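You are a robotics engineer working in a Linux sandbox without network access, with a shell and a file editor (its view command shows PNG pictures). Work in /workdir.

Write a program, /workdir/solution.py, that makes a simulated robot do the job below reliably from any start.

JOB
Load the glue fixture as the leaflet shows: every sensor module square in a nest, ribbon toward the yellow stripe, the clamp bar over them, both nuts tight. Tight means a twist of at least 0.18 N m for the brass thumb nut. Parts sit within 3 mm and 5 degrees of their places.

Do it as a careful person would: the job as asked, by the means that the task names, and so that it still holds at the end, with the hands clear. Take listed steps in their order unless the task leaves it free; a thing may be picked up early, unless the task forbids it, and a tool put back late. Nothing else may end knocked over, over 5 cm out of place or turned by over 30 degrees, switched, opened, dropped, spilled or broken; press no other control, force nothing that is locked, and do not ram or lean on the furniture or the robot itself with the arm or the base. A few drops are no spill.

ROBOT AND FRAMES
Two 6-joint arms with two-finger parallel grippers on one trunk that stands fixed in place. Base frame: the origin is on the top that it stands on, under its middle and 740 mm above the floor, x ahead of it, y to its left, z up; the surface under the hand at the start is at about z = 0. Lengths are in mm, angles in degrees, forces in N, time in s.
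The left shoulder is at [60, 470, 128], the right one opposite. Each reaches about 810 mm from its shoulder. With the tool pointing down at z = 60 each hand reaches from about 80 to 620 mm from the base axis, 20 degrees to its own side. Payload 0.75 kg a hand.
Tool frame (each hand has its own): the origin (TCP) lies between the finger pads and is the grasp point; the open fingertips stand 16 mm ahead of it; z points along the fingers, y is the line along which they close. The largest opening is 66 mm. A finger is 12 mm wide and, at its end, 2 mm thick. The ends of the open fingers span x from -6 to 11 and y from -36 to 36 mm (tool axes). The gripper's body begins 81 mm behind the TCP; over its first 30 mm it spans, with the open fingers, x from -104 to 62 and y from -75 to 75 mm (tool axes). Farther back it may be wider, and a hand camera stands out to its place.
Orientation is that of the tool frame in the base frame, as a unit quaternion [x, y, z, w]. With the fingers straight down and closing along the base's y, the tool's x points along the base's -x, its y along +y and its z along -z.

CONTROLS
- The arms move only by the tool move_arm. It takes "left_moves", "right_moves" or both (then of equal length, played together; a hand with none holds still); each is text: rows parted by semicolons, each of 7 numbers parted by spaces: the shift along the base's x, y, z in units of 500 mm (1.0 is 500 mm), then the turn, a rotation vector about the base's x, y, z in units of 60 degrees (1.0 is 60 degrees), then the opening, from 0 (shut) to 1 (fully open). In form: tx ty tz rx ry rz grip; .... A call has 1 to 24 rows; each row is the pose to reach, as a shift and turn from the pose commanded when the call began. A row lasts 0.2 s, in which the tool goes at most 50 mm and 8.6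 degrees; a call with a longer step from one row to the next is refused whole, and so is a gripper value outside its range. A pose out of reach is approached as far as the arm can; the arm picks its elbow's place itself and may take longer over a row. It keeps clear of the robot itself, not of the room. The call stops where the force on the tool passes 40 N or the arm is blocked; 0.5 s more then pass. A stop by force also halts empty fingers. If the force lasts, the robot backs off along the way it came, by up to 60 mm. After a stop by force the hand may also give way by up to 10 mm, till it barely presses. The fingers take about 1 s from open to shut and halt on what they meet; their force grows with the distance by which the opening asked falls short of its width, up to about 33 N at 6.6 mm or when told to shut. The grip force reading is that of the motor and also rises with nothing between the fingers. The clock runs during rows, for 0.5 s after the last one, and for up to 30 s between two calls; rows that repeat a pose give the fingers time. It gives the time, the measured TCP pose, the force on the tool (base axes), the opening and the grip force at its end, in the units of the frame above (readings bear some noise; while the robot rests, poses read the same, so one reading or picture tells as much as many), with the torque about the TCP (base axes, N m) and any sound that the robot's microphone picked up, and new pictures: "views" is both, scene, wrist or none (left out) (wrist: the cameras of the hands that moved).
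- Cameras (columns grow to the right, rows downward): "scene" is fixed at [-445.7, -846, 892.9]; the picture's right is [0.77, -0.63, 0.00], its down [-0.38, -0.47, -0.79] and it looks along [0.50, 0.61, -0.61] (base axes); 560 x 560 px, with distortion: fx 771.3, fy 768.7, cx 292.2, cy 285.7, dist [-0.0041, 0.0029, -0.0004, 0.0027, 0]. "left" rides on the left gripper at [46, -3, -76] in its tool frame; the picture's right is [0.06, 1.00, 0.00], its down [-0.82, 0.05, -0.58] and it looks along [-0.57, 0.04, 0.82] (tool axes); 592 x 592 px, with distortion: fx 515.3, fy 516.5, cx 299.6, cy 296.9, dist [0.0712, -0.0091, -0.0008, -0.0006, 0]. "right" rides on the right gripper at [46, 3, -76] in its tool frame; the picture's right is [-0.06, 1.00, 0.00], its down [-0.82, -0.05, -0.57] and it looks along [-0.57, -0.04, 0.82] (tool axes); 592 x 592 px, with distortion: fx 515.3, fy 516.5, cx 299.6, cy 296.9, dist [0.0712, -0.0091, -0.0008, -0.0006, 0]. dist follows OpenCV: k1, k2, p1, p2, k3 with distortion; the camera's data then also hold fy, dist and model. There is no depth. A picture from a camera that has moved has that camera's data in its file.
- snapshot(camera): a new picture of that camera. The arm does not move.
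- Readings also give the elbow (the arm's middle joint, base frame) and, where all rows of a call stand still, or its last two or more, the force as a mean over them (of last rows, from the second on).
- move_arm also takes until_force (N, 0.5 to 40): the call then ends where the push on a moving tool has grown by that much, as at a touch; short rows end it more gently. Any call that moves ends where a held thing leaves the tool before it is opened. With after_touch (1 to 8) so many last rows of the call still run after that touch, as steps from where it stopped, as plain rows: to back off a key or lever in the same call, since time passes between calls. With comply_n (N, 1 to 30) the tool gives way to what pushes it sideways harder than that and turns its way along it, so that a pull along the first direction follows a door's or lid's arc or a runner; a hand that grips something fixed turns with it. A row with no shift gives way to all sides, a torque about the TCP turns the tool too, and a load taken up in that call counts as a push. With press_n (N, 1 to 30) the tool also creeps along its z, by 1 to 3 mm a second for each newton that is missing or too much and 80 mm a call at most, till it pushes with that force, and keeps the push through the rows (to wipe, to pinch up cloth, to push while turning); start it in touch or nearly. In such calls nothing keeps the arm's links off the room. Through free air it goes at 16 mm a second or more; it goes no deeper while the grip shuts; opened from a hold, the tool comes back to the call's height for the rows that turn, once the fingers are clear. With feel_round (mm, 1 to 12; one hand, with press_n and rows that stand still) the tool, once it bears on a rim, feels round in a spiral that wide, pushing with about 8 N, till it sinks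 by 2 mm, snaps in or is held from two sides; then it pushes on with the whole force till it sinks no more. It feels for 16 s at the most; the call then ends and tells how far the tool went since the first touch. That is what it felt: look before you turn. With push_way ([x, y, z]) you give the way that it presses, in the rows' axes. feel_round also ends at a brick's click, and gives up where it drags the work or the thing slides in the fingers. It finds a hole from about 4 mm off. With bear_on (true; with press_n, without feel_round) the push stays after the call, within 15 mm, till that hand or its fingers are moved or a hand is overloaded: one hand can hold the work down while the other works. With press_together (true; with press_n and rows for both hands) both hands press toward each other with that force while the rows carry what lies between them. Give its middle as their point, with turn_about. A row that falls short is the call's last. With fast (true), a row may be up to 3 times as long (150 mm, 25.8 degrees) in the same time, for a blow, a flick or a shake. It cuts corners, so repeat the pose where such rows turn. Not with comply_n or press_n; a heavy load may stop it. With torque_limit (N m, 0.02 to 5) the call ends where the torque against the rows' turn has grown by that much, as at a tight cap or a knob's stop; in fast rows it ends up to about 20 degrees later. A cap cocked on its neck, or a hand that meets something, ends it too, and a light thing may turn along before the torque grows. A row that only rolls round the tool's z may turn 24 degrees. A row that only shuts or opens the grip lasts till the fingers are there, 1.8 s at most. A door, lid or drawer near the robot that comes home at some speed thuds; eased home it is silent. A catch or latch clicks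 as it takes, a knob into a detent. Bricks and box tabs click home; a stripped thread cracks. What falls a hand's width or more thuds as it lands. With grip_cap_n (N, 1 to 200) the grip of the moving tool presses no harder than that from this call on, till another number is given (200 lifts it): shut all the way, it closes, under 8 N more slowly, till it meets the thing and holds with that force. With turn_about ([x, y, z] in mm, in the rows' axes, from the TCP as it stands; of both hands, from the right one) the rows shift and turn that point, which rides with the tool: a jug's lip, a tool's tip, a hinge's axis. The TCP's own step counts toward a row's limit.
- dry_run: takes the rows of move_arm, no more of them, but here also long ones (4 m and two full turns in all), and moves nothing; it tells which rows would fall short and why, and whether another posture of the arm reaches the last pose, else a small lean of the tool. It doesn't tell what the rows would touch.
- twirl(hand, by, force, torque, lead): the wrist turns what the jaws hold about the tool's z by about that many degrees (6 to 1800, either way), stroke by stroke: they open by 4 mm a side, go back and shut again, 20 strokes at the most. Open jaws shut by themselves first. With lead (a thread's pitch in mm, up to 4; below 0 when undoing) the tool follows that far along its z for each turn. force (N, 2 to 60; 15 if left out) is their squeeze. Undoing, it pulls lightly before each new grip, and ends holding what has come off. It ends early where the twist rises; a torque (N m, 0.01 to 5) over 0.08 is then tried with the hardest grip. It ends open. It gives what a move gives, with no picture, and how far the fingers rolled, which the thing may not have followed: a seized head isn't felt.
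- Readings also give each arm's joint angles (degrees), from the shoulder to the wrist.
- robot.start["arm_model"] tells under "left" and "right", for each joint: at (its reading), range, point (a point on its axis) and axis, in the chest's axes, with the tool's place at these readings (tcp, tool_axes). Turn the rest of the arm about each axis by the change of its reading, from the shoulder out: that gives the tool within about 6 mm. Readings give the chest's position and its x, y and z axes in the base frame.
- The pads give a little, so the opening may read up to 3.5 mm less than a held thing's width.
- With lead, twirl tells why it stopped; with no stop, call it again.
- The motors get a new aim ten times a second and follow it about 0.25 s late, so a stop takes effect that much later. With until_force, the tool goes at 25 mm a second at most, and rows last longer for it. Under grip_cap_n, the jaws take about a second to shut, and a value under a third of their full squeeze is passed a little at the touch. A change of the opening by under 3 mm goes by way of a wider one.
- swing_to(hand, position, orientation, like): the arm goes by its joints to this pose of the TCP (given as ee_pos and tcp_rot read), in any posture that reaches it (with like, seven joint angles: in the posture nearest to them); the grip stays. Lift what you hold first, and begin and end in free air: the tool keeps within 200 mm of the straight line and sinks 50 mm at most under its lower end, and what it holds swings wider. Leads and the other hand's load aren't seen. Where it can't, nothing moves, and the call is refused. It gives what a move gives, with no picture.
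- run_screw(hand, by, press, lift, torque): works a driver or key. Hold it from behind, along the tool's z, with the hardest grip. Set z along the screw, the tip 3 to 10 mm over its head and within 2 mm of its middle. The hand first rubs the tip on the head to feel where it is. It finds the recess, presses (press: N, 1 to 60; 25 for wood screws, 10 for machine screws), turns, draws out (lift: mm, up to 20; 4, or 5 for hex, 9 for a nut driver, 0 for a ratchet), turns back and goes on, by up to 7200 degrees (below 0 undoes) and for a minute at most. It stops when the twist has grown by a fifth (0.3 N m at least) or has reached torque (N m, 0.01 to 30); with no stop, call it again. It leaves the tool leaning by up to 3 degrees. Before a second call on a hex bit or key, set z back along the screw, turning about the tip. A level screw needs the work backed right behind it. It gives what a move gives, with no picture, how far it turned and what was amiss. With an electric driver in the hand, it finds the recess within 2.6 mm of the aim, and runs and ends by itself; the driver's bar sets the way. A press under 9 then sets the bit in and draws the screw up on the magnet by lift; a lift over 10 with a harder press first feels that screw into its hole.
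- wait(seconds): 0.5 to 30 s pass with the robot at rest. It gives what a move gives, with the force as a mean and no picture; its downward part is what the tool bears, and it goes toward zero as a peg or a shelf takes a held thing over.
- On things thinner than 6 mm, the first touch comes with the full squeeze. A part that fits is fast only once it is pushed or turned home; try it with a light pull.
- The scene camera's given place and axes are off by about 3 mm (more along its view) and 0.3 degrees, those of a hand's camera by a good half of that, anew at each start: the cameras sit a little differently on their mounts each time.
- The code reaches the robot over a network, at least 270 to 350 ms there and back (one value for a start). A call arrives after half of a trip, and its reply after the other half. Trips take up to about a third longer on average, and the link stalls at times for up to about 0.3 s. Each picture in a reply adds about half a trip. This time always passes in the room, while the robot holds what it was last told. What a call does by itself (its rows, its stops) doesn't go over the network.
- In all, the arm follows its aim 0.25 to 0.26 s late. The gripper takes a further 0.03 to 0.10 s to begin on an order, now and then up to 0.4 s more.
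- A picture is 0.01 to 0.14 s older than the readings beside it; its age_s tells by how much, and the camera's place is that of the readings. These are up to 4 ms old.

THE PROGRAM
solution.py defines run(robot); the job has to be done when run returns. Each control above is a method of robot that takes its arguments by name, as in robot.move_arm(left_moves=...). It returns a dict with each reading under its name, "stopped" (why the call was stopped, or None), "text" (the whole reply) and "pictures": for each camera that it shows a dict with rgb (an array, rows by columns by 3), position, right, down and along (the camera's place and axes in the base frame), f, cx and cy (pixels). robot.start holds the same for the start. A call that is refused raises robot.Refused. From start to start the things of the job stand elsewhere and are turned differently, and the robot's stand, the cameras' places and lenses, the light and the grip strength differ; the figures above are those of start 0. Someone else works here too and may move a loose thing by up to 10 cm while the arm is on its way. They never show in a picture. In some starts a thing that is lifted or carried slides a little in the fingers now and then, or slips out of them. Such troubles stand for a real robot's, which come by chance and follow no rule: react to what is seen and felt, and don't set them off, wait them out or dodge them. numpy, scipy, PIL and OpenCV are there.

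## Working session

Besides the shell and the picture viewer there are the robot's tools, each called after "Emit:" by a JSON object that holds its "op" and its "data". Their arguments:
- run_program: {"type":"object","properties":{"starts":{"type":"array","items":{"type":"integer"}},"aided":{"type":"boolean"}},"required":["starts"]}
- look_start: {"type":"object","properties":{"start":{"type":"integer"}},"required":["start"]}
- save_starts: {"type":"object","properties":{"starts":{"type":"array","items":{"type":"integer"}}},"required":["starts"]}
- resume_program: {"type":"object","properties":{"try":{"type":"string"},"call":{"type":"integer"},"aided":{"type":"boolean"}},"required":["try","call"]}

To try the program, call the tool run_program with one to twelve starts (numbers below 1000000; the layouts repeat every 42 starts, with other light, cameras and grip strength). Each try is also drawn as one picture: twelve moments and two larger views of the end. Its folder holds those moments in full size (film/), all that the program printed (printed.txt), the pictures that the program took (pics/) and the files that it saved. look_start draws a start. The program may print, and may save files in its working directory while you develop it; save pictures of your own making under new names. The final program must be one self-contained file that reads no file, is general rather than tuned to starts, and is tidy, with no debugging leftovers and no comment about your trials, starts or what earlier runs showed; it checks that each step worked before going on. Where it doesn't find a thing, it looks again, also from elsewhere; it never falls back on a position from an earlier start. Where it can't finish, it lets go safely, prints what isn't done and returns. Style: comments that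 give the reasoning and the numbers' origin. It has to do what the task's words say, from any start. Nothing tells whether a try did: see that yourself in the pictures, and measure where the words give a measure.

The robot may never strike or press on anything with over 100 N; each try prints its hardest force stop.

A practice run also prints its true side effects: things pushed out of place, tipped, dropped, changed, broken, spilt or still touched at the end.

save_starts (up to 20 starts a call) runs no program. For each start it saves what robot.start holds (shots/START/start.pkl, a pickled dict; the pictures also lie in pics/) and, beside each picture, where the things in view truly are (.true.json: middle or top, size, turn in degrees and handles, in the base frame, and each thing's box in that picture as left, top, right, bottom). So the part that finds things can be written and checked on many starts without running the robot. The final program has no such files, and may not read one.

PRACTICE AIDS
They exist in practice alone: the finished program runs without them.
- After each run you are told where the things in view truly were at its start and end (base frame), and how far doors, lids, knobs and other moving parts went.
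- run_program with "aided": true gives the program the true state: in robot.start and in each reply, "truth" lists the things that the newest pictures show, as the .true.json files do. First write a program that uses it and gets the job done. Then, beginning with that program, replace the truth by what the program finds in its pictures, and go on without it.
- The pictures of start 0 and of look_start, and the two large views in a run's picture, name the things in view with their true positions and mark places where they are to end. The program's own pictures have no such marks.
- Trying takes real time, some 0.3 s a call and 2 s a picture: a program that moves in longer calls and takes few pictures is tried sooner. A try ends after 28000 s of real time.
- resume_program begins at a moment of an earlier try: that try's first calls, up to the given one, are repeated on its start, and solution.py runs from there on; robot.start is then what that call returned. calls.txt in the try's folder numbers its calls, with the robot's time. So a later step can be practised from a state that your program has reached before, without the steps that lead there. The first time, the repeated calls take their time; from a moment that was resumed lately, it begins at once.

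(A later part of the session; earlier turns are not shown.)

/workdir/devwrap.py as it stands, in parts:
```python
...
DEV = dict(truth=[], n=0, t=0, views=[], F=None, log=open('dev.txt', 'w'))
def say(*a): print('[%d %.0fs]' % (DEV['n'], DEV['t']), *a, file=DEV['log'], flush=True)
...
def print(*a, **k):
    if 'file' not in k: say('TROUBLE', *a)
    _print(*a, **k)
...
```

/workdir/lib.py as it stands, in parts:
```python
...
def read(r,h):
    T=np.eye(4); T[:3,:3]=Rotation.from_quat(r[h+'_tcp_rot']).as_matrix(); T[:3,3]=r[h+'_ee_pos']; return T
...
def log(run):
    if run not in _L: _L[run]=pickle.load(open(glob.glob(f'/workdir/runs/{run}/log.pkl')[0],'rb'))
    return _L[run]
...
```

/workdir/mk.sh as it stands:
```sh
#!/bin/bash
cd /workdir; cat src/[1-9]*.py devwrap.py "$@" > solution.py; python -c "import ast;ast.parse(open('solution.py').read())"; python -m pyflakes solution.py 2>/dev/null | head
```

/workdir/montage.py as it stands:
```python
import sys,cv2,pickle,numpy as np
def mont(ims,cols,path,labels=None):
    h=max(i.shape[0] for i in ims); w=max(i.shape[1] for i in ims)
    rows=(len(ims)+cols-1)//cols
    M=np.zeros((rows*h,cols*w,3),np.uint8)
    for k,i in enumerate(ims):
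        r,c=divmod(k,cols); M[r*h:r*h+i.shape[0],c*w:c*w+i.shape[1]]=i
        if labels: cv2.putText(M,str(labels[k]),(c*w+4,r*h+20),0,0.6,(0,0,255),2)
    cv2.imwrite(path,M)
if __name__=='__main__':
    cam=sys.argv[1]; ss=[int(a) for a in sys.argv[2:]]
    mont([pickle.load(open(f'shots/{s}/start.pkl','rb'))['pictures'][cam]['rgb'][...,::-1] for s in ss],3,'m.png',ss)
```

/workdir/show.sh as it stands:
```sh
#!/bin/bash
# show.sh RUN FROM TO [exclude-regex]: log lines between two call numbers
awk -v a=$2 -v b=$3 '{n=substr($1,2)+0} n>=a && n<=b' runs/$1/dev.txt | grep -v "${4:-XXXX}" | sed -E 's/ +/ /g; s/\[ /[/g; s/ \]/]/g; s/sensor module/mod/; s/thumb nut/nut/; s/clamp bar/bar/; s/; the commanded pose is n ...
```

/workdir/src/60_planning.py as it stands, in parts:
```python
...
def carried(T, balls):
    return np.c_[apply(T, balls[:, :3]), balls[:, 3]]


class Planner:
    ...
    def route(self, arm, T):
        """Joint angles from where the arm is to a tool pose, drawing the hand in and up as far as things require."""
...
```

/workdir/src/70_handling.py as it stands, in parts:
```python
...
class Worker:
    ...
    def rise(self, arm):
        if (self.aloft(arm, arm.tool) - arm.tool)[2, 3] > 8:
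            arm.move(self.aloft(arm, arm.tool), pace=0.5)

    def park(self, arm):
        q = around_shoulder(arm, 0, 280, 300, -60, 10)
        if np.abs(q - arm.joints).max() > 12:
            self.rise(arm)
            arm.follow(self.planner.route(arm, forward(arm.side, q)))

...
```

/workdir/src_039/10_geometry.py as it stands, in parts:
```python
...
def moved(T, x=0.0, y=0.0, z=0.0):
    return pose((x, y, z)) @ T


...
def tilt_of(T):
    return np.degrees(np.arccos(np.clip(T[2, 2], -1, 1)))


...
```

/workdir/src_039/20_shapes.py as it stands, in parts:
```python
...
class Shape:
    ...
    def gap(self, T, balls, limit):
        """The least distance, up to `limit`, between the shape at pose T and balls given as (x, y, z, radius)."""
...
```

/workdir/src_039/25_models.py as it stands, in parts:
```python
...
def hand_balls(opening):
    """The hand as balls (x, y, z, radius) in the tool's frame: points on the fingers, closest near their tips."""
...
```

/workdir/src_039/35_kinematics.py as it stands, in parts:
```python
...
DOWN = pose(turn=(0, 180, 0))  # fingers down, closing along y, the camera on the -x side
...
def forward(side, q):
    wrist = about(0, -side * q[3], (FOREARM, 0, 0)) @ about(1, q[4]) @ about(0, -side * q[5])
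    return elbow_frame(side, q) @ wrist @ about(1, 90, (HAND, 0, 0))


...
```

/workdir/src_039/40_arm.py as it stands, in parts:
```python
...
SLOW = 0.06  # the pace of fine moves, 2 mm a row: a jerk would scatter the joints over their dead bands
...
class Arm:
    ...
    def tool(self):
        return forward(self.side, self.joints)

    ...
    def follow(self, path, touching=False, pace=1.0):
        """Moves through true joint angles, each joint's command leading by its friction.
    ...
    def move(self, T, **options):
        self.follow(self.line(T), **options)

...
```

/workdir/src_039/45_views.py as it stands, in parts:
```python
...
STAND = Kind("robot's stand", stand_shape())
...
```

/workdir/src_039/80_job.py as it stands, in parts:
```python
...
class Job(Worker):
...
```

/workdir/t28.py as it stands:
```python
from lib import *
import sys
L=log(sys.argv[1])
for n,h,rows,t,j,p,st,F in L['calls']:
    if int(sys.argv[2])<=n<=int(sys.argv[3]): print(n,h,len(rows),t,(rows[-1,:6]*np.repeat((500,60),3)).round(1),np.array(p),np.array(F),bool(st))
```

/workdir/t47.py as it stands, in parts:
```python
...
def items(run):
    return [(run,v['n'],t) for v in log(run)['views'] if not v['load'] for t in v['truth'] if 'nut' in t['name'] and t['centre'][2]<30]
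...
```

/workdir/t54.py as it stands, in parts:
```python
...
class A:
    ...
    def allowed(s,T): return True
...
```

Emit:
{"op": "run_program", "data": {"starts": [67,75,121,123,108,68,62,125], "aided": true}}

```text
start 67: the program ran to its end; ended at 1266 s after 622 calls; force stops 0; side effects: none; picture: runs/041_start67/film.png
truly, at the start (base frame, mm): sensor module middle [366.0, 347.0, 14.0], turned -150.0 degrees; sensor module middle [319.0, 130.0, 14.0], turned -14.0 degrees; sensor module middle [321.0, 1.0, 14.0], turned 46.0 degrees; sensor module middle [212.0, -126.0, 33.0], turned -81.0 degrees; clamp bar middle [323.0, -257.0, 4.0], turned -87.0 degrees; brass thumb nut middle [448.0, -449.0, 8.0], turned -76.0 degrees; brass thumb nut middle [23.0, -287.0, 8.0], turned 14.0 degrees; leaflet middle [498.0, -170.0, 133.0], turned -82.0 degrees; blue carrier tray middle [210.0, 185.0, 4.0], turned -90.0 degrees
truly, at the end (base frame, mm): sensor module middle [210.0, -26.0, 30.0], turned 0.0 degrees; sensor module middle [210.0, -75.0, 30.0], turned 0.0 degrees; sensor module middle [209.0, -124.0, 30.0], turned 0.0 degrees; sensor module middle [210.0, -176.0, 30.0], turned 0.0 degrees; clamp bar middle [209.0, -101.0, 32.0], turned -90.0 degrees; brass thumb nut middle [210.0, -218.0, 43.0], turned 52.0 degrees; brass thumb nut middle [210.0, 18.0, 43.0], turned -101.0 degrees; leaflet middle [498.0, -170.0, 133.0], turned -82.0 degrees; blue carrier tray middle [210.0, 185.0, 4.0], turned -90.0 degrees
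Trying anew: dropped on purpose
Trying anew: the right arm was stopped (stopped in row 7 (right hand): the held thing left the tool; the commanded pose is now the measured one)

start 75: the program ran to its end; ended at 1790 s after 772 calls; force stops 1, the hardest at 55 N; side effects: none; picture: runs/041_start75/film.png
truly, at the start (base frame, mm): sensor module middle [108.0, 96.0, 14.0], turned -160.0 degrees; sensor module middle [319.0, -65.0, 14.0], turned 79.0 degrees; sensor module middle [198.0, 126.0, 14.0], turned 79.0 degrees; sensor module middle [212.0, -126.0, 33.0], turned -81.0 degrees; clamp bar middle [424.0, -410.0, 4.0], turned -174.0 degrees; brass thumb nut middle [114.0, -182.0, 8.0], turned 62.0 degrees; brass thumb nut middle [336.0, -145.0, 8.0], turned -121.0 degrees; leaflet middle [505.0, -56.0, 133.0], turned -94.0 degrees; blue carrier tray middle [277.0, 193.0, 4.0], turned -104.0 degrees
truly, at the end (base frame, mm): sensor module middle [210.0, -74.0, 30.0], turned 0.0 degrees; sensor module middle [210.0, -126.0, 30.0], turned 0.0 degrees; sensor module middle [210.0, -25.0, 30.0], turned 1.0 degrees; sensor module middle [211.0, -175.0, 30.0], turned 0.0 degrees; clamp bar middle [210.0, -100.0, 32.0], turned -90.0 degrees; brass thumb nut middle [210.0, -218.0, 43.0], turned 126.0 degrees; brass thumb nut middle [210.0, 18.0, 43.0], turned 50.0 degrees; blue carrier tray middle [277.0, 193.0, 4.0], turned -104.0 degrees
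Trying anew: the clamp bar is not where it was
Trying anew: dropped on purpose
Trying anew: the fixture does not show as it should
Trying anew: the right arm was stopped (stopped in row 6 (right hand): the held thing left the tool; the commanded pose is now the measured one)
Trying anew: the thumb nut has slipped in the fingers
Trying anew: the left arm was stopped (stopped in row 1 (left hand): the held thing left the tool; the commanded pose is now the measured one)
Trying anew: the thumb nut lies otherwise than it seemed
Trying anew: the thumb nut has slipped in the fingers
Trying anew: the left arm was stopped (stopped in row 1 (left hand): the held thing left the tool; the commanded pose is now the measured one)
Trying anew: the thumb nut lies otherwise than it seemed
Trying anew: there is no room to grip the thumb nut that way
Trying anew: the left arm was stopped (stopped in row 11 (left hand): the force on the tool passed its limit at 55 N (the readings are from after the stop); the commanded pose is now the measured one)

start 121: the program ran to its end; ended at 817 s after 407 calls; force stops 0; side effects: none; picture: runs/041_start121/film.png
truly, at the start (base frame, mm): sensor module middle [69.0, 299.0, 14.0], turned 39.0 degrees; sensor module middle [385.0, 236.0, 14.0], turned 62.0 degrees; sensor module middle [152.0, 45.0, 14.0], turned -126.0 degrees; sensor module middle [262.0, -76.0, 33.0], turned -81.0 degrees; clamp bar middle [370.0, -262.0, 4.0], turned 88.0 degrees; brass thumb nut middle [244.0, -376.0, 8.0], turned 86.0 degrees; brass thumb nut middle [200.0, -211.0, 8.0], turned 155.0 degrees; leaflet middle [536.0, -17.0, 133.0], turned -91.0 degrees; blue carrier tray middle [145.0, 144.0, 4.0], turned -122.0 degrees
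truly, at the end (base frame, mm): sensor module middle [261.0, 25.0, 30.0], turned 0.0 degrees; sensor module middle [261.0, -26.0, 30.0], turned 0.0 degrees; sensor module middle [260.0, -74.0, 30.0], turned 0.0 degrees; sensor module middle [260.0, -125.0, 30.0], turned 0.0 degrees; clamp bar middle [259.0, -51.0, 32.0], turned -90.0 degrees; brass thumb nut middle [244.0, -376.0, 8.0], turned 86.0 degrees; brass thumb nut middle [41.0, -62.0, 8.0], turned 35.0 degrees; blue carrier tray middle [145.0, 144.0, 4.0], turned -122.0 degrees
Trying anew: there is no room to grip the sensor module that way
Trying anew: dropped on purpose
Trying anew: the thumb nut is not where it was
Trying anew: there is no room to grip the thumb nut that way
Trying anew: the right arm was stopped (out of reach)
Trying anew: the right arm was stopped (out of reach)
Trying anew: the right arm was stopped (out of reach)
Trying anew: the right arm was stopped (out of reach)
Trying anew: the right arm was stopped (out of reach)
Trying anew: the right arm was stopped (out of reach)
Trying anew: the right arm was stopped (out of reach)
Trying anew: the right arm was stopped (out of reach)
Trying anew: the right arm was stopped (out of reach)
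Trying anew: the right arm was stopped (out of reach)
Trying anew: the right arm was stopped (out of reach)
Trying anew: the right arm was stopped (out of reach)
Trying anew: the right arm was stopped (out of reach)
Trying anew: the right arm was stopped (out of reach)
Trying anew: the right arm was stopped (out of reach)
Trying anew: the right arm was stopped (out of reach)
Trying anew: the right arm was stopped (out of reach)
While withdrawing: the right arm was stopped (out of reach)
While withdrawing: the right arm was stopped (out of reach)
While withdrawing: the right arm was stopped (out of reach)
Not in place: thumb nut

start 123: the program ran to its end; ended at 1275 s after 604 calls; force stops 1, the hardest at 40 N; side effects: none; picture: runs/041_start123/film.png
truly, at the start (base frame, mm): sensor module middle [126.0, 160.0, 14.0], turned -54.0 degrees; sensor module middle [382.0, 57.0, 14.0], turned 163.0 degrees; sensor module middle [117.0, 346.0, 14.0], turned -51.0 degrees; sensor module middle [260.0, -69.0, 33.0], turned -76.0 degrees; clamp bar middle [282.0, -485.0, 4.0], turned 147.0 degrees; brass thumb nut middle [71.0, -178.0, 8.0], turned 160.0 degrees; brass thumb nut middle [129.0, -152.0, 8.0], turned 124.0 degrees; leaflet middle [572.0, -28.0, 133.0], turned -75.0 degrees; blue carrier tray middle [260.0, 235.0, 4.0], turned -90.0 degrees
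truly, at the end (base frame, mm): sensor module middle [260.0, -25.0, 30.0], turned 0.0 degrees; sensor module middle [259.0, -75.0, 30.0], turned 0.0 degrees; sensor module middle [261.0, 25.0, 30.0], turned 0.0 degrees; sensor module middle [261.0, -126.0, 30.0], turned 0.0 degrees; clamp bar middle [260.0, -50.0, 32.0], turned -90.0 degrees; brass thumb nut middle [260.0, -168.0, 43.0], turned -145.0 degrees; brass thumb nut middle [260.0, 68.0, 43.0], turned 14.0 degrees; blue carrier tray middle [260.0, 235.0, 4.0], turned -90.0 degrees
Trying anew: the sensor module is not where it was
Trying anew: dropped on purpose
Trying anew: the right arm was stopped (stopped in row 7 (right hand): the force on the tool passed its limit at 40 N (the readings are from after the stop); the commanded pose is now the measured one)

start 108: the program ran to its end; ended at 1402 s after 701 calls; force stops 0; side effects: none; picture: runs/041_start108/film.png
truly, at the start (base frame, mm): sensor module middle [313.0, 281.0, 14.0], turned 123.0 degrees; sensor module middle [127.0, 358.0, 14.0], turned -34.0 degrees; sensor module middle [257.0, 102.0, 14.0], turned 95.0 degrees; sensor module middle [162.0, -76.0, 33.0], turned -81.0 degrees; clamp bar middle [201.0, -351.0, 4.0], turned -100.0 degrees; brass thumb nut middle [-26.0, -299.0, 8.0], turned 88.0 degrees; brass thumb nut middle [264.0, -86.0, 8.0], turned 115.0 degrees; leaflet middle [444.0, 4.0, 133.0], turned -88.0 degrees; blue carrier tray middle [160.0, 235.0, 4.0], turned -90.0 degrees
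truly, at the end (base frame, mm): sensor module middle [160.0, -25.0, 30.0], turned 0.0 degrees; sensor module middle [161.0, 25.0, 30.0], turned 0.0 degrees; sensor module middle [160.0, -75.0, 30.0], turned 0.0 degrees; sensor module middle [160.0, -126.0, 30.0], turned 0.0 degrees; clamp bar middle [159.0, -49.0, 32.0], turned -90.0 degrees; brass thumb nut middle [160.0, -168.0, 43.0], turned 140.0 degrees; brass thumb nut middle [160.0, 68.0, 43.0], turned 178.0 degrees; blue carrier tray middle [160.0, 235.0, 4.0], turned -90.0 degrees
Trying anew: there is no room to grip the sensor module that way
Trying anew: dropped on purpose

start 68: the program ran to its end; ended at 1256 s after 559 calls; force stops 0; side effects: none; picture: runs/041_start68/film.png
truly, at the start (base frame, mm): sensor module middle [390.0, 121.0, 14.0], turned 136.0 degrees; sensor module middle [388.0, 10.0, 14.0], turned 155.0 degrees; sensor module middle [186.0, 102.0, 14.0], turned -57.0 degrees; sensor module middle [259.0, -83.0, 32.0], turned -83.0 degrees; clamp bar middle [244.0, -474.0, 4.0], turned -75.0 degrees; brass thumb nut middle [362.0, -306.0, 8.0], turned 41.0 degrees; brass thumb nut middle [51.0, -129.0, 8.0], turned -97.0 degrees; blue carrier tray middle [260.0, 235.0, 4.0], turned -90.0 degrees; leaflet middle [559.0, -138.0, 133.0], turned -91.0 degrees
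truly, at the end (base frame, mm): sensor module middle [260.0, 24.0, 30.0], turned 0.0 degrees; sensor module middle [259.0, -75.0, 30.0], turned 0.0 degrees; sensor module middle [259.0, -25.0, 30.0], turned 0.0 degrees; sensor module middle [261.0, -125.0, 30.0], turned 0.0 degrees; clamp bar middle [260.0, -49.0, 32.0], turned -90.0 degrees; brass thumb nut middle [260.0, 68.0, 43.0], turned 144.0 degrees; blue carrier tray middle [260.0, 235.0, 4.0], turned -90.0 degrees; leaflet middle [559.0, -138.0, 133.0], turned -91.0 degrees
Trying anew: dropped on purpose

start 62: the program ran to its end; ended at 1290 s after 702 calls; force stops 0; side effects: none; picture: runs/041_start62/film.png
truly, at the start (base frame, mm): sensor module middle [261.0, 377.0, 14.0], turned -10.0 degrees; sensor module middle [400.0, 270.0, 14.0], turned 111.0 degrees; sensor module middle [298.0, 179.0, 14.0], turned 172.0 degrees; sensor module middle [212.0, -76.0, 33.0], turned -81.0 degrees; clamp bar middle [357.0, -367.0, 4.0], turned -46.0 degrees; brass thumb nut middle [167.0, -300.0, 8.0], turned 167.0 degrees; brass thumb nut middle [57.0, -314.0, 8.0], turned 164.0 degrees; leaflet middle [469.0, 2.0, 133.0], turned -82.0 degrees; blue carrier tray middle [210.0, 235.0, 4.0], turned -90.0 degrees
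truly, at the end (base frame, mm): sensor module middle [209.0, 26.0, 30.0], turned 0.0 degrees; sensor module middle [211.0, -25.0, 30.0], turned 0.0 degrees; sensor module middle [210.0, -74.0, 30.0], turned 0.0 degrees; sensor module middle [210.0, -126.0, 30.0], turned 0.0 degrees; clamp bar middle [209.0, -51.0, 32.0], turned -90.0 degrees; brass thumb nut middle [210.0, 68.0, 43.0], turned 47.0 degrees; brass thumb nut middle [210.0, -168.0, 43.0], turned -9.0 degrees; blue carrier tray middle [210.0, 235.0, 4.0], turned -90.0 degrees
Trying anew: dropped on purpose
Trying anew: there is no room to grip the thumb nut that way

start 125: the program ran to its end; ended at 1290 s after 577 calls; force stops 0; side effects: none; picture: runs/041_start125/film.png
truly, at the start (base frame, mm): sensor module middle [361.0, 104.0, 14.0], turned 53.0 degrees; sensor module middle [433.0, 261.0, 14.0], turned 29.0 degrees; sensor module middle [34.0, 241.0, 14.0], turned 26.0 degrees; sensor module middle [260.0, 25.0, 33.0], turned -83.0 degrees; clamp bar middle [382.0, -299.0, 4.0], turned 59.0 degrees; brass thumb nut middle [418.0, 23.0, 8.0], turned -102.0 degrees; brass thumb nut middle [185.0, -30.0, 8.0], turned 69.0 degrees; leaflet middle [576.0, 88.0, 133.0], turned -91.0 degrees; blue carrier tray middle [260.0, 335.0, 4.0], turned -90.0 degrees
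truly, at the end (base frame, mm): sensor module middle [259.0, 26.0, 30.0], turned 0.0 degrees; sensor module middle [261.0, 125.0, 30.0], turned 0.0 degrees; sensor module middle [260.0, 74.0, 30.0], turned 0.0 degrees; sensor module middle [261.0, -26.0, 30.0], turned 0.0 degrees; clamp bar middle [260.0, 50.0, 32.0], turned -90.0 degrees; brass thumb nut middle [260.0, -68.0, 43.0], turned -75.0 degrees; brass thumb nut middle [260.0, 168.0, 43.0], turned -43.0 degrees; blue carrier tray middle [260.0, 335.0, 4.0], turned -90.0 degrees
Trying anew: the sensor module is not where it was
Trying anew: dropped on purpose
```

```bash
cd /workdir; cp -r src src_041; for s in 67 75 121 123 108 68 62 125; do N=26 W=150 ./ev.sh 041_start$s "TROUBLE\|FETCH\|DROP\|SET DOWN\|WRUNG\|PICK.*nut"; done 2>&1 | grep -v "stopped:" | cut -c1-170; cat ev.sh
```

```text
== runs/041_start67
== runs/041_start75
== runs/041_start121
== runs/041_start123
== runs/041_start108
== runs/041_start68
== runs/041_start62
== runs/041_start125
#!/bin/bash
# ev.sh RUNPREFIX [regex]: key events of each start
for d in runs/$1*; do echo "== $d"; grep -E "${2:-TROUBLE|FETCH|SET DOWN|SEARCH|END|Error|left the|force on}" $d/dev.txt | sed -E 's/ +/ /g; s/\[ /[/g; s/ \]/]/g; s/sensor module/mod/; s/thumb nut/nut/; s/clamp bar/bar/; s/; the commanded pose is now the measured one//; s/Trying anew: //' | cut -c1-${W:-140} | head -${N:-14}; done
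```

```bash
cd /workdir && ./show.sh 041_start121 345 390 "fixture" | head -50; python t28.py 041_start121 362 392
```

```text
[345 671s] slow [-0.4 -0.8 0.3 -0. 0. 0.1]
[345 671s] nudge from [-1.2 -0.2 -0. -0.2 0.2 0.2]
[346 673s] settled [-0.3 0.5 0.1 0. 0.1 0.1]
[347 674s] opening 0 -> 24.6
[349 677s] nut 1.06/127 moved [0.6 0.7 -0.7 -1. -0.1 0.] at [-59.4 -160.7 11.4 -1.2 0.3 1.] true [-59. -161. 10.5] yaw 155 tilt 1
[349 677s] SET DOWN [120. -30. 0. 0. 0. -120.9]
[352 686s] nut 1.26/127 moved [-0.2 -0.1 0.1 -0.3 0.8 0.] at [-135.4 18.5 64.4 0.4 0.8 -120.1] true [-133. 18. 65.5] yaw 34 tilt 1
[354 689s] nut 1.11/127 moved [0.1 0.2 -0.2 0.2 -0.2 0.] at [-136.3 17.8 14.8 0.1 0.1 -120.4] true [-134. 18. 15.5] yaw 34 tilt 1
[355 692s] slow [1.2 -0.3 0.5 0.2 0.1 -0.4]
[356 694s] pushed [0.7 -0. -0.2 0.2 0.2 0.1]
[357 695s] pushed [1. -0.4 -2.1 0.1 0.2 0.1]
[358 697s] pushed [0.9 -0.7 -5. -0.1 0.2 0.1]
[360 700s] opening 37 -> 36.8
[362 702s] nut 1.07/127 moved [-0.3 -0.4 0.7 -1.6 0.2 0.] at [-137.7 19.3 -0.3 -0.7 1.7 -120.1] true [-135. 19. 0.5] yaw 34 tilt 0
[362 702s] nut 1.07/127 moved [-0. 0. -0. 0.1 0.1 -0.] at [-137.6 19.3 -0.3 -0.5 1.7 -120.1] true [-135. 19. 0.5] yaw 34 tilt 0
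[363 706s] PICK left nut [119. -28.7 -0.3 -0. -0. -121.] lean 0 width 25.5
[366 718s] nut 1.01/125 moved [-1.4 2.9 0.1 -1.5 0.4 0.] at [-134.6 19. -0.2 -0.5 1.8 -120.] true [-135. 19. 0.5] yaw 34 tilt 0
[366 718s] nut 1.00/127 moved [0. 0.1 -0.1 0.2 -0. 0.] at [-134.5 18.9 -0.3 -0.5 1.6 -120.] true [-135. 19. 0.5] yaw 34 tilt 0
[368 723s] nut 0.11/124 moved [7. -2.1 8.3 -34.2 -0.6 48.3] at [-129.5 19.4 6.4 -26.8 29. 86.3] true [-219. -12. 0.5] yaw 35 tilt 0
[368 723s] TROUBLE Trying anew: the nut is not where it was
[369 740s] SEARCH [array([122.3, -29.1, -0.3])]
[371 743s] nut 0.88/46 moved [-1.8 0.5 1.4 -0.1 0. 0.] at [-218.6 -12.3 1.4 -0.1 -0. 0.9] true [-219. -12. 0.5] yaw 35 tilt 0
[371 743s] nut 0.87/45 moved [0.3 0.4 0.9 -0.1 -0. 0.] at [-218.3 -11.9 2.4 -0.3 -0. 0.9] true [-219. -12. 0.5] yaw 35 tilt 0
[371 743s] nut 1.00/31 moved [0.6 -3.6 -1.4 -0.1 0.1 -0.] at [-15. -327.1 -1.4 -0.1 0.1 0.9] true [-16. -326. 0.5] yaw 86 tilt 0
[371 743s] nut 1.00/31 moved [0.5 -1.8 -1.2 -0.1 0.1 -0.] at [-14.5 -329. -2.6 -0.2 0.2 0.9] true [-16. -326. 0.5] yaw 86 tilt 0
[371 743s] nut 1.00/31 moved [-0.8 14.2 -2.8 -0.2 0.1 -0.] at [-14.4 -329.3 -2.8 -0.2 0.1 0.9] true [-16. -326. 0.5] yaw 86 tilt 0
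[371 743s] nut 1.00/31 moved [0.4 -1.4 -0.9 -0.2 0.1 -0.] at [-14. -330.7 -3.7 -0.3 0.2 0.9] true [-16. -326. 0.5] yaw 86 tilt 0
[371 743s] REVIEW
[374 753s] bar 0.63/294 moved [-1.8 -1.2 2.6 -1.1 -0.6 -0.3] at [-1.8 -1.2 30.6 -1.1 -0.6 -0.3] true [-1. -1. 28.] yaw 0 tilt 0
[374 753s] SEATED False bar
[376 756s] bar 0.63/238 moved [-1.3 -0.4 0.2 -0.4 0.3 -0.1] at [-1.3 -0.4 28.2 -0.4 0.3 -0.1] true [-1. -1. 28.] yaw 0 tilt 0
[376 756s] SEATED True bar
[376 756s] PICK right nut [38. -58.6 2.4 -0.3 -0. 0.] lean 12 width 25.5
[378 766s] nut 1.65/112 moved [-0.9 -0.2 -6.2 1. -1.1 0.] at [-219.3 -12.1 -3.8 0.7 -1.1 0.9] true [-219. -12. 0.5] yaw 35 tilt 0
[378 766s] nut 1.65/112 moved [1.9 -1.1 0.7 -4.6 -7.8 -0.4] at [-217.4 -13.2 -3.1 -3.8 -8.9 0.5] true [-219. -12. 0.5] yaw 35 tilt 0
[378 766s] TROUBLE Trying anew: there is no room to grip the nut that way
[378 766s] REVIEW
[380 774s] bar 0.57/311 moved [-1.9 -1.3 2.6 -1. -1.6 -0.3] at [-1.9 -1.3 30.6 -1. -1.6 -0.3] true [-1. -1. 28.] yaw 0 tilt 0
[380 774s] SEATED False bar
[382 777s] bar 0.60/225 moved [-1.3 -0.4 0.2 -0.4 0.1 -0.1] at [-1.3 -0.4 28.2 -0.4 0.1 -0.1] true [-1. -1. 28.] yaw 0 tilt 0
[382 777s] SEATED True bar
[382 777s] FETCH nut [38.9 -59.9 -3.1 -3.9 -8.9 -0.4]
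[384 785s] nut 1.69/112 moved [-0. 0.7 0.5 1.9 1. -0.] at [-217.5 -12.5 -2.7 -1.9 -7.9 0.6] true [-219. -12. 0.5] yaw 35 tilt 0
[384 785s] nut 1.69/112 moved [-0. 0.2 -0.1 0.9 -0. 0.] at [-217.5 -12.3 -2.8 -1. -7.9 0.7] true [-219. -12. 0.5] yaw 35 tilt 0
[386 790s] nut 1.60/112 moved [1.6 -1.4 1.7 -5. -4.8 -0.2] at [-216.1 -13.6 -0.9 -6. -12.8 0.2] true [-219. -12. 0.5] yaw 35 tilt 0
[386 790s] nut 1.60/112 moved [0.1 0. 0.1 0.2 -0.4 0.] at [-216. -13.6 -0.7 -5.7 -13.2 0.2] true [-219. -12. 0.5] yaw 35 tilt 0
[387 795s] slow [-0.8 1.7 -0.2 -1.5 -1.2 -0.1]
[388 797s] TROUBLE Trying anew: the right arm was stopped (out of reach)
[389 798s] TROUBLE Trying anew: the right arm was stopped (out of reach)
[390 799s] TROUBLE Trying anew: the right arm was stopped (out of reach)
362 right 1 702.3 [ 0.  0.  0. -0.  0. -0.] [116.1 -20.5  35.5] [-0.2 -0.2 -4.1] False
363 right 5 706.5 [ 0.4 -1.6 47.8  0.1 -0.1 -0.1] [116.8 -20.5  83.1] [-0.5  0.9 -4.9] False
364 right 21 712.0 [ 229.1 -456.3  208.5  -22.8   -8.3  117.9] [ 345.2 -471.6  300.4] [ 0.5 -0.3 -4.1] False
365 left 21 717.1 [-207.2 -500.  -218.3    1.4   11.1   -0.5] [127.5 -23.   82.6] [-0.8  7.7 -2. ] False
366 left 1 718.1 [ 0.  0.  0.  0. -0. -0.] [127.5 -23.1  82.6] [-1.   8.6 -1.1] False
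367 left 5 721.9 [  5.7   4.8 -48.3   1.4  -0.2   0.3] [129.9 -21.2  38.9] [-0.1 -1.2  2.6] False
368 left 1 723.0 [ 0.  0.  0. -0. -0. -0.] [129.8 -20.4  37.7] [ 0.5 -1.7  2.4] False
369 left 6 739.5 [ 0.2 -2.5 58.4 -2.  -0.3 -0.2] [130.  -20.7  78. ] [-0.5 -1.4 -4.4] False
370 left 7 741.8 [ -8.4  72.7 151.9   4.1   1.4 -29.6] [122.7  45.6 234.9] [ 0.8 -1.2 -2.8] False
371 left 1 742.9 [ 0.  0.  0.  0.  0. -0.] [122.7  45.6 235.4] [ 0.4 -1.4 -3.1] False
372 left 17 748.0 [208.3 423.8  50.7  -7.9 -10.7  28.9] [335.7 470.6 298.3] [5.6 0.4 3.8] False
373 right 15 751.9 [-115.1  389.1 -111.8    0.4   12.9    0.3] [229.1 -85.8 193.6] [-2.8 -7.4 -3. ] False
374 right 1 752.9 [ 0.  0.  0.  0. -0. -0.] [229.2 -85.4 193.6] [-2.6 -7.8 -3.4] False
375 right 5 755.2 [-16.7 -22.7  95.2   0.7   0.1  -0.6] [ 215.5 -102.4  278.8] [ 1.   0.8 -4.4] False
376 right 1 756.3 [0. 0. 0. 0. 0. 0.] [ 215.2 -102.5  279.6] [ 0.5  0.6 -2.9] False
377 right 16 765.1 [-165.3   45.  -202.3    3.1   14.3  -88.1] [ 50.1 -60.6  83.6] [0.7 6.4 0.7] False
378 right 1 766.2 [ 0.  0.  0. -0. -0. -0.] [ 49.9 -60.7  83.4] [ 0.5  7.  -0.2] False
379 right 16 772.4 [181.2 -25.  102.4  -3.9 -13.8  88.4] [226.3 -86.4 187.7] [-3.6 -6.6 -3.4] False
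380 right 1 773.5 [ 0.  0.  0.  0. -0. -0.] [226.4 -86.3 187.9] [-3.1 -7.7 -3.7] False
381 right 5 775.8 [-16.3 -20.7 101.    0.9   0.   -0.1] [ 214.6 -104.5  278.5] [ 0.6  0.9 -4.8] False
382 right 1 776.9 [ 0.  0.  0.  0. -0. -0.] [ 214.5 -104.6  279. ] [ 0.6  1.2 -4.2] False
383 right 21 784.0 [-176.5   30.8 -201.8   12.9   22.6 -115.9] [ 37.  -76.5  84.1] [ 0.3  7.5 -0.6] False
384 right 1 785.1 [ 0.  0.  0. -0.  0. -0.] [ 36.8 -77.2  83.7] [ 0.3  7.2 -0.5] False
385 right 5 789.0 [ -0.6  10.5 -52.1   1.8   0.9   0.6] [ 34.7 -65.3  38.6] [-1.3  1.6  3.1] False
386 right 1 790.0 [ 0.  0.  0. -0.  0.  0.] [ 34.7 -65.4  38.3] [-0.6  0.7  3. ] False
387 right 11 795.4 [-6.2  7.5  3.  -3.8 -4.6 -0.6] [ 31.7 -63.4  38.4] [ 0.6 -5.4  0.4] False
388 right 5 796.6 [-1.   5.4 -9.2 -1.4 -1.1 -0.1] [ 31.6 -63.1  38.5] [ 0.  -5.8 -0.3] False
389 right 6 797.7 [ 0.4  4.9 57.9  2.   0.  -0.2] [ 31.6 -62.9  38.6] [ 0.9 -5.7 -0.4] False
390 right 6 798.7 [ 0.4  4.9 57.8  2.   0.  -0.2] [ 31.5 -62.8  38.9] [-0.2 -4.1  0.2] False
391 right 6 799.8 [ 0.3  4.9 57.5  2.   0.  -0.2] [ 31.5 -62.6  39. ] [ 0.3 -4.1  0.1] False
392 right 6 800.9 [ 0.3  4.9 57.4  2.   0.  -0.2] [ 31.4 -62.5  39. ] [ 0.7 -4.7  0.5] False
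```

```bash
cd /workdir && cat > t55.py <<'E'
from lib import *
L=log('041_start121')
for n,h,rows,t,j,p,st,F in L['calls']:
    if n in (377,383,385,387,388,392):
        q=np.delete(j,2); T=forward(-1,q)
        print(n,list(q),'gap',STAND.shape.gap(np.eye(4),carried(T,hand_balls(44)),60), tilt_of(T@DOWN), T[:3,0], T[:3,2])
E
python t55.py; cat > probe2.py <<'E'

def dev_main(robot):
    job = Job(robot); arm = job.arms[1]; arm.opening = 44
    Q = pickle.loads(QS)
    job.park(job.arms[0])
    arm.follow(job.planner.route(arm, moved(forward(-1, Q[383]), z=100)))
    def dry(d, rows=1):
        r = robot.dry_run(**arm.rows([np.r_[np.array(d) * (k + 1) / rows, 0, 0, 0] for k in range(rows)]))
        return r.get('right hand would fall short')
    for n in (383, 385, 387):
        say('allowed', n, arm.allowed(forward(-1, Q[n])))
    for n in (383, 385, 387):
        try: arm.follow([Q[n]], pace=0.3)
        except Trouble as e: say(e, DEV['r']['text'][:500])
    for k in range(2):
        try: arm.move(moved(arm.tool, y=5, z=-10), pace=SLOW)
        except Trouble as e: say(e, DEV['r']['text'][:600])
    say(arm.tool[:3, 3])
    for d in ((0, 0, 0), (0, 0, 3), (0, 0, 12), (0, 0, 40), (0, -3, 0), (0, -10, 0), (10, 0, 0), (5, -10, 10), (15, -30, 20)):
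        say(d, dry(d))
    try: job.rise(arm)
    except Trouble as e: say(e, DEV['r']['text'][:600])
    say(arm.tool[:3, 3])
    r = robot.move_arm(**arm.rows([np.r_[0, 0, 0, 0, 0, 0]] * 3)); say(r['text'][:400])
    r = robot.move_arm(**arm.rows([np.r_[5, -10, 10, 0, 0, 0]])); say(r['text'][:400])
E
python - <<'E'
from lib import *
L=log('041_start121')
Q={n:np.delete(j,2).tolist() for n,h,rows,t,j,p,st,F in L['calls'] if n in (383,385,387)}
s=open('probe2.py').read().replace('pickle.loads(QS)','{k: np.array(v) for k, v in %r.items()}'%Q); open('probe2.py','w').write(s)
E
./mk.sh probe2.py
```

```text
377 [np.float64(87.2), np.float64(10.4), np.float64(106.0), np.float64(10.5), np.float64(56.1), np.float64(107.1)] gap 24.162023284460368 11.763997567054986 [-0.89  0.41  0.19] [-0.14  0.14 -0.98]
383 [np.float64(92.7), np.float64(2.0), np.float64(118.6), np.float64(2.0), np.float64(40.1), np.float64(145.8)] gap 35.678706141899305 19.358463250044647 [-0.58  0.76  0.29] [-0.04  0.33 -0.94]
385 [np.float64(92.5), np.float64(8.0), np.float64(122.1), np.float64(4.5), np.float64(27.9), np.float64(142.7)] gap 15.088013563705843 22.168150210396234 [-0.58  0.74  0.33] [-0.05  0.37 -0.93]
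387 [np.float64(95.0), np.float64(9.5), np.float64(119.1), np.float64(-3.6), np.float64(32.5), np.float64(151.5)] gap 11.841515028501682 19.04602228823773 [-0.59  0.76  0.26] [ 0.01  0.33 -0.95]
388 [np.float64(95.0), np.float64(9.5), np.float64(119.0), np.float64(-3.6), np.float64(32.5), np.float64(151.5)] gap 11.327801849576318 19.14548911896726 [-0.59  0.76  0.26] [ 0.01  0.33 -0.94]
392 [np.float64(95.0), np.float64(9.5), np.float64(118.9), np.float64(-3.7), np.float64(32.6), np.float64(151.5)] gap 11.186840498400358 19.154281525801157 [-0.59  0.76  0.26] [ 0.01  0.33 -0.94]
```

Emit:
{"op": "run_program", "data": {"starts": [121], "aided": true}}

```text
start 121: the program ran to its end; ended at 26 s after 22 calls; force stops 0; side effects: none; picture: runs/042_start121/film.png
truly, at the start (base frame, mm): sensor module middle [69.0, 299.0, 14.0], turned 39.0 degrees; sensor module middle [385.0, 236.0, 14.0], turned 62.0 degrees; sensor module middle [152.0, 45.0, 14.0], turned -126.0 degrees; sensor module middle [262.0, -76.0, 33.0], turned -81.0 degrees; clamp bar middle [370.0, -262.0, 4.0], turned 88.0 degrees; brass thumb nut middle [244.0, -376.0, 8.0], turned 86.0 degrees; brass thumb nut middle [200.0, -211.0, 8.0], turned 155.0 degrees; leaflet middle [536.0, -17.0, 133.0], turned -91.0 degrees; blue carrier tray middle [145.0, 144.0, 4.0], turned -122.0 degrees
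truly, at the end (base frame, mm): sensor module middle [385.0, 236.0, 14.0], turned 62.0 degrees; sensor module middle [152.0, 45.0, 14.0], turned -126.0 degrees; sensor module middle [262.0, -76.0, 33.0], turned -81.0 degrees; clamp bar middle [370.0, -262.0, 4.0], turned 88.0 degrees; brass thumb nut middle [244.0, -376.0, 8.0], turned 86.0 degrees; brass thumb nut middle [200.0, -211.0, 8.0], turned 155.0 degrees; blue carrier tray middle [145.0, 144.0, 4.0], turned -122.0 degrees
```

```bash
cd /workdir && cat runs/042_start121/dev.txt | cut -c1-700
```

```text
[3 7s] allowed 383 False
[4 7s] allowed 385 False
[5 7s] allowed 387 False
[9 17s] the right arm was stopped (out of reach) time_s: 17.1
left_ee_pos: [339.3, 469.4, 296.0]
left_tcp_rot: [0.496, 0.864, 0.046, 0.074]
left_wrist_force: [2.4, -1.2, 0.3]
left_moment: [-0.06, -0.09, 0.04]
left_width: 65.9
left_grasp_force: 0.0
left_joint angles: [0.4, -20.4, 0.0, 98.3, -0.5, 92.1, -59.4]
left_elbow: [10.3, 471.1, 431.0]
right_ee_pos: [31.8, -63.0, 37.0]
right_tcp_rot: [0.445, 0.879, 0.149, -0.079]
right_wrist_force: [1.8, -4.5, -0.9]
right_moment: [0.16, 0.06, 0.0]
right_width: 43.9
right_grasp_force: 0.1
right_joint angles: [94.5, 9.5, 0.0, 119.5, -2.2, 31.6, 149.8]
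right_elbow: [49.9, -362.2, 413.2]
right hand out of r
[10 19s] the right arm was stopped (out of reach) time_s: 18.6
left_ee_pos: [339.0, 469.6, 296.1]
left_tcp_rot: [0.496, 0.864, 0.046, 0.074]
left_wrist_force: [3.2, 0.2, 0.5]
left_moment: [-0.05, -0.16, 0.02]
left_width: 65.9
left_grasp_force: 0.1
left_joint angles: [0.4, -20.4, 0.0, 98.3, -0.5, 92.1, -59.5]
left_elbow: [10.3, 471.1, 431.0]
right_ee_pos: [32.0, -62.8, 37.2]
right_tcp_rot: [0.445, 0.879, 0.149, -0.079]
right_wrist_force: [0.8, -3.2, 0.8]
right_moment: [0.03, 0.04, -0.04]
right_width: 43.9
right_grasp_force: 0.1
right_joint angles: [94.5, 9.5, 0.0, 119.4, -2.2, 31.6, 149.9]
right_elbow: [49.9, -362.2, 413.2]
right hand out of r
[10 19s] [ 32.  -62.8  37.2]
[11 19s] (0, 0, 0) None
[12 19s] (0, 0, 3) None
[13 19s] (0, 0, 12) None
[14 19s] (0, 0, 40) None
[15 19s] (0, -3, 0) None
[16 19s] (0, -10, 0) None
[17 19s] (10, 0, 0) None
[18 19s] (5, -10, 10) None
[19 19s] (15, -30, 20) None
[20 23s] the right arm was stopped (out of reach) time_s: 23.0
left_ee_pos: [338.7, 469.6, 296.1]
left_tcp_rot: [0.496, 0.864, 0.046, 0.074]
left_wrist_force: [2.4, -0.1, 0.9]
left_moment: [-0.03, -0.09, 0.01]
left_width: 65.9
left_grasp_force: 0.1
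left_joint angles: [0.4, -20.5, 0.0, 98.4, -0.5, 92.1, -59.5]
left_elbow: [10.3, 471.1, 431.0]
right_ee_pos: [31.8, -62.3, 37.3]
right_tcp_rot: [0.445, 0.879, 0.15, -0.079]
right_wrist_force: [2.2, -3.1, 1.3]
right_moment: [-0.01, 0.03, 0.03]
right_width: 43.9
right_grasp_force: 0.2
right_joint angles: [94.5, 9.6, 0.0, 119.3, -2.2, 31.6, 149.9]
right_elbow: [49.9, -362.2, 413.2]
right hand out of r
[20 23s] [ 31.8 -62.3  37.3]
[21 24s] time_s: 24.5
left_ee_pos: [338.6, 469.7, 296.1]
left_tcp_rot: [0.496, 0.864, 0.046, 0.074]
left_wrist_force: [1.8, -0.5, 0.3]
left_mean force: [2.07, -0.21, 0.92]
left_moment: [-0.01, -0.09, 0.0]
left_width: 65.9
left_grasp_force: 0.0
left_joint angles: [0.4, -20.5, 0.0, 98.4, -0.5, 92.2, -59.5]
left_elbow: [10.3, 471.1, 431.0]
right_ee_pos: [31.4, -62.2, 37.6]
right_tcp_rot: [0.445, 0.879, 0.15, 
[22 26s] time_s: 25.7
left_ee_pos: [338.6, 469.7, 296.2]
left_tcp_rot: [0.496, 0.864, 0.046, 0.074]
left_wrist_force: [2.0, -0.1, 1.0]
left_moment: [-0.02, -0.07, 0.04]
left_width: 65.9
left_grasp_force: 0.0
left_joint angles: [0.4, -20.5, 0.0, 98.4, -0.5, 92.2, -59.5]
left_elbow: [10.3, 471.1, 431.0]
right_ee_pos: [35.1, -69.5, 42.7]
right_tcp_rot: [0.444, 0.881, 0.147, -0.078]
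right_wrist_force: [-1.1, 6
```

```bash
cd /workdir && grep -rh "out of reach:" runs/*/printed.txt runs/*/dev.txt 2>/dev/null | grep -v TROUBLE | cut -c1-400 | sort | uniq | head -5; sed -i "s/DEV\['r'\]\['text'\]\[:[0-9]*\]/DEV['r']['text'][560:]/; s/r\['text'\]\[:400\]/r['right_ee_pos'], r['text'][560:]/" probe2.py; python - <<'E'
s=open('probe2.py').read()
a=s.index("    for d in ((0, 0, 0)")
s=s[:a]+'''    say('pos', DEV['r']['right_ee_pos'])
    for d in ((0, 0, 0), (0, 0, 10), (0, 0, 10), (0, 0, 20)):
        r = robot.move_arm(**arm.rows([np.r_[d, 0, 0, 0]])); say(d, r['right_ee_pos'], r['right_tcp_rot'], r['text'][560:])
'''
open('probe2.py','w').write(s)
E
./mk.sh probe2.py
```

```text
(no output)
```

Emit:
{"op": "run_program", "data": {"starts": [121], "aided": true}}

```text
start 121: the program ran to its end; ended at 23 s after 14 calls; force stops 0; side effects: none; picture: runs/043_start121/film.png
truly, at the start (base frame, mm): sensor module middle [69.0, 299.0, 14.0], turned 39.0 degrees; sensor module middle [385.0, 236.0, 14.0], turned 62.0 degrees; sensor module middle [152.0, 45.0, 14.0], turned -126.0 degrees; sensor module middle [262.0, -76.0, 33.0], turned -81.0 degrees; clamp bar middle [370.0, -262.0, 4.0], turned 88.0 degrees; brass thumb nut middle [244.0, -376.0, 8.0], turned 86.0 degrees; brass thumb nut middle [200.0, -211.0, 8.0], turned 155.0 degrees; leaflet middle [536.0, -17.0, 133.0], turned -91.0 degrees; blue carrier tray middle [145.0, 144.0, 4.0], turned -122.0 degrees
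truly, at the end (base frame, mm): sensor module middle [385.0, 236.0, 14.0], turned 62.0 degrees; sensor module middle [152.0, 45.0, 14.0], turned -126.0 degrees; sensor module middle [262.0, -76.0, 33.0], turned -81.0 degrees; clamp bar middle [370.0, -262.0, 4.0], turned 88.0 degrees; brass thumb nut middle [244.0, -376.0, 8.0], turned 86.0 degrees; brass thumb nut middle [200.0, -211.0, 8.0], turned 155.0 degrees; blue carrier tray middle [145.0, 144.0, 4.0], turned -122.0 degrees
```

```bash
cd /workdir && cat runs/043_start121/dev.txt | cut -c1-900
```

```text
[3 7s] allowed 383 False
[4 7s] allowed 385 False
[5 7s] allowed 387 False
[9 17s] the right arm was stopped (out of reach) 7, -364.8, 412.3]
right hand out of reach, approached as far as the arm can: row 3 (row 3: the arm would meet the robot's body; short by 5.0 mm and 0.0 degrees)
right joints allow a turn about the tool's z of: [10.0, 0.0]
chest position: [-0.1, 0.1, 127.9]
chest axes: [[1.0, 0.0, 0.0], [0.0, 1.0, 0.0], [0.0, 0.0, 1.0]]
[10 19s] the right arm was stopped (out of reach) [49.7, -364.8, 412.3]
right hand out of reach, approached as far as the arm can: row 3 (row 3: the arm would meet the robot's body; short by 4.0 mm and 1.0 degrees)
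right joints allow a turn about the tool's z of: [10.0, 0.0]
chest position: [-0.1, 0.1, 127.9]
chest axes: [[1.0, 0.0, 0.0], [0.0, 1.0, 0.0], [0.0, 0.0, 1.0]]
[10 19s] [ 31.7 -62.8  36.9]
[10 19s] pos [31.7, -62.8, 36.9]
[11 20s] (0, 0, 0) [31.7, -62.7, 36.9] [0.447, 0.878, 0.149, -0.079] ht_joint angles: [94.5, 9.6, 0.0, 119.3, -2.1, 31.7, 150.1]
right_elbow: [49.7, -364.8, 412.3]
right joints allow a turn about the tool's z of: [10.0, 0.0]
chest position: [-0.1, 0.1, 127.9]
chest axes: [[1.0, 0.0, 0.0], [0.0, 1.0, 0.0], [0.0, 0.0, 1.0]]
[12 21s] (0, 0, 10) [31.8, -65.6, 37.6] [0.448, 0.88, 0.139, -0.073] 9.7, -364.8, 412.3]
right joints allow a turn about the tool's z of: [10.0, 0.0]
chest position: [-0.1, 0.1, 127.9]
chest axes: [[1.0, 0.0, 0.0], [0.0, 1.0, 0.0], [0.0, 0.0, 1.0]]
[13 22s] (0, 0, 10) [31.9, -65.1, 47.5] [0.448, 0.88, 0.14, -0.073] 1.7, -368.2, 415.9]
right joints allow a turn about the tool's z of: [10.0, -50.0]
chest position: [-0.1, 0.1, 127.9]
chest axes: [[1.0, 0.0, 0.0], [0.0, 1.0, 0.0], [0.0, 0.0, 1.0]]
[14 23s] (0, 0, 20) [31.9, -64.5, 67.1] [0.448, 0.88, 0.14, -0.073] 2.3, -379.4, 418.8]
right joints allow a turn about the tool's z of: [20.0, -150.0]
chest position: [-0.1, 0.1, 127.9]
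chest axes: [[1.0, 0.0, 0.0], [0.0, 1.0, 0.0], [0.0, 0.0, 1.0]]
```

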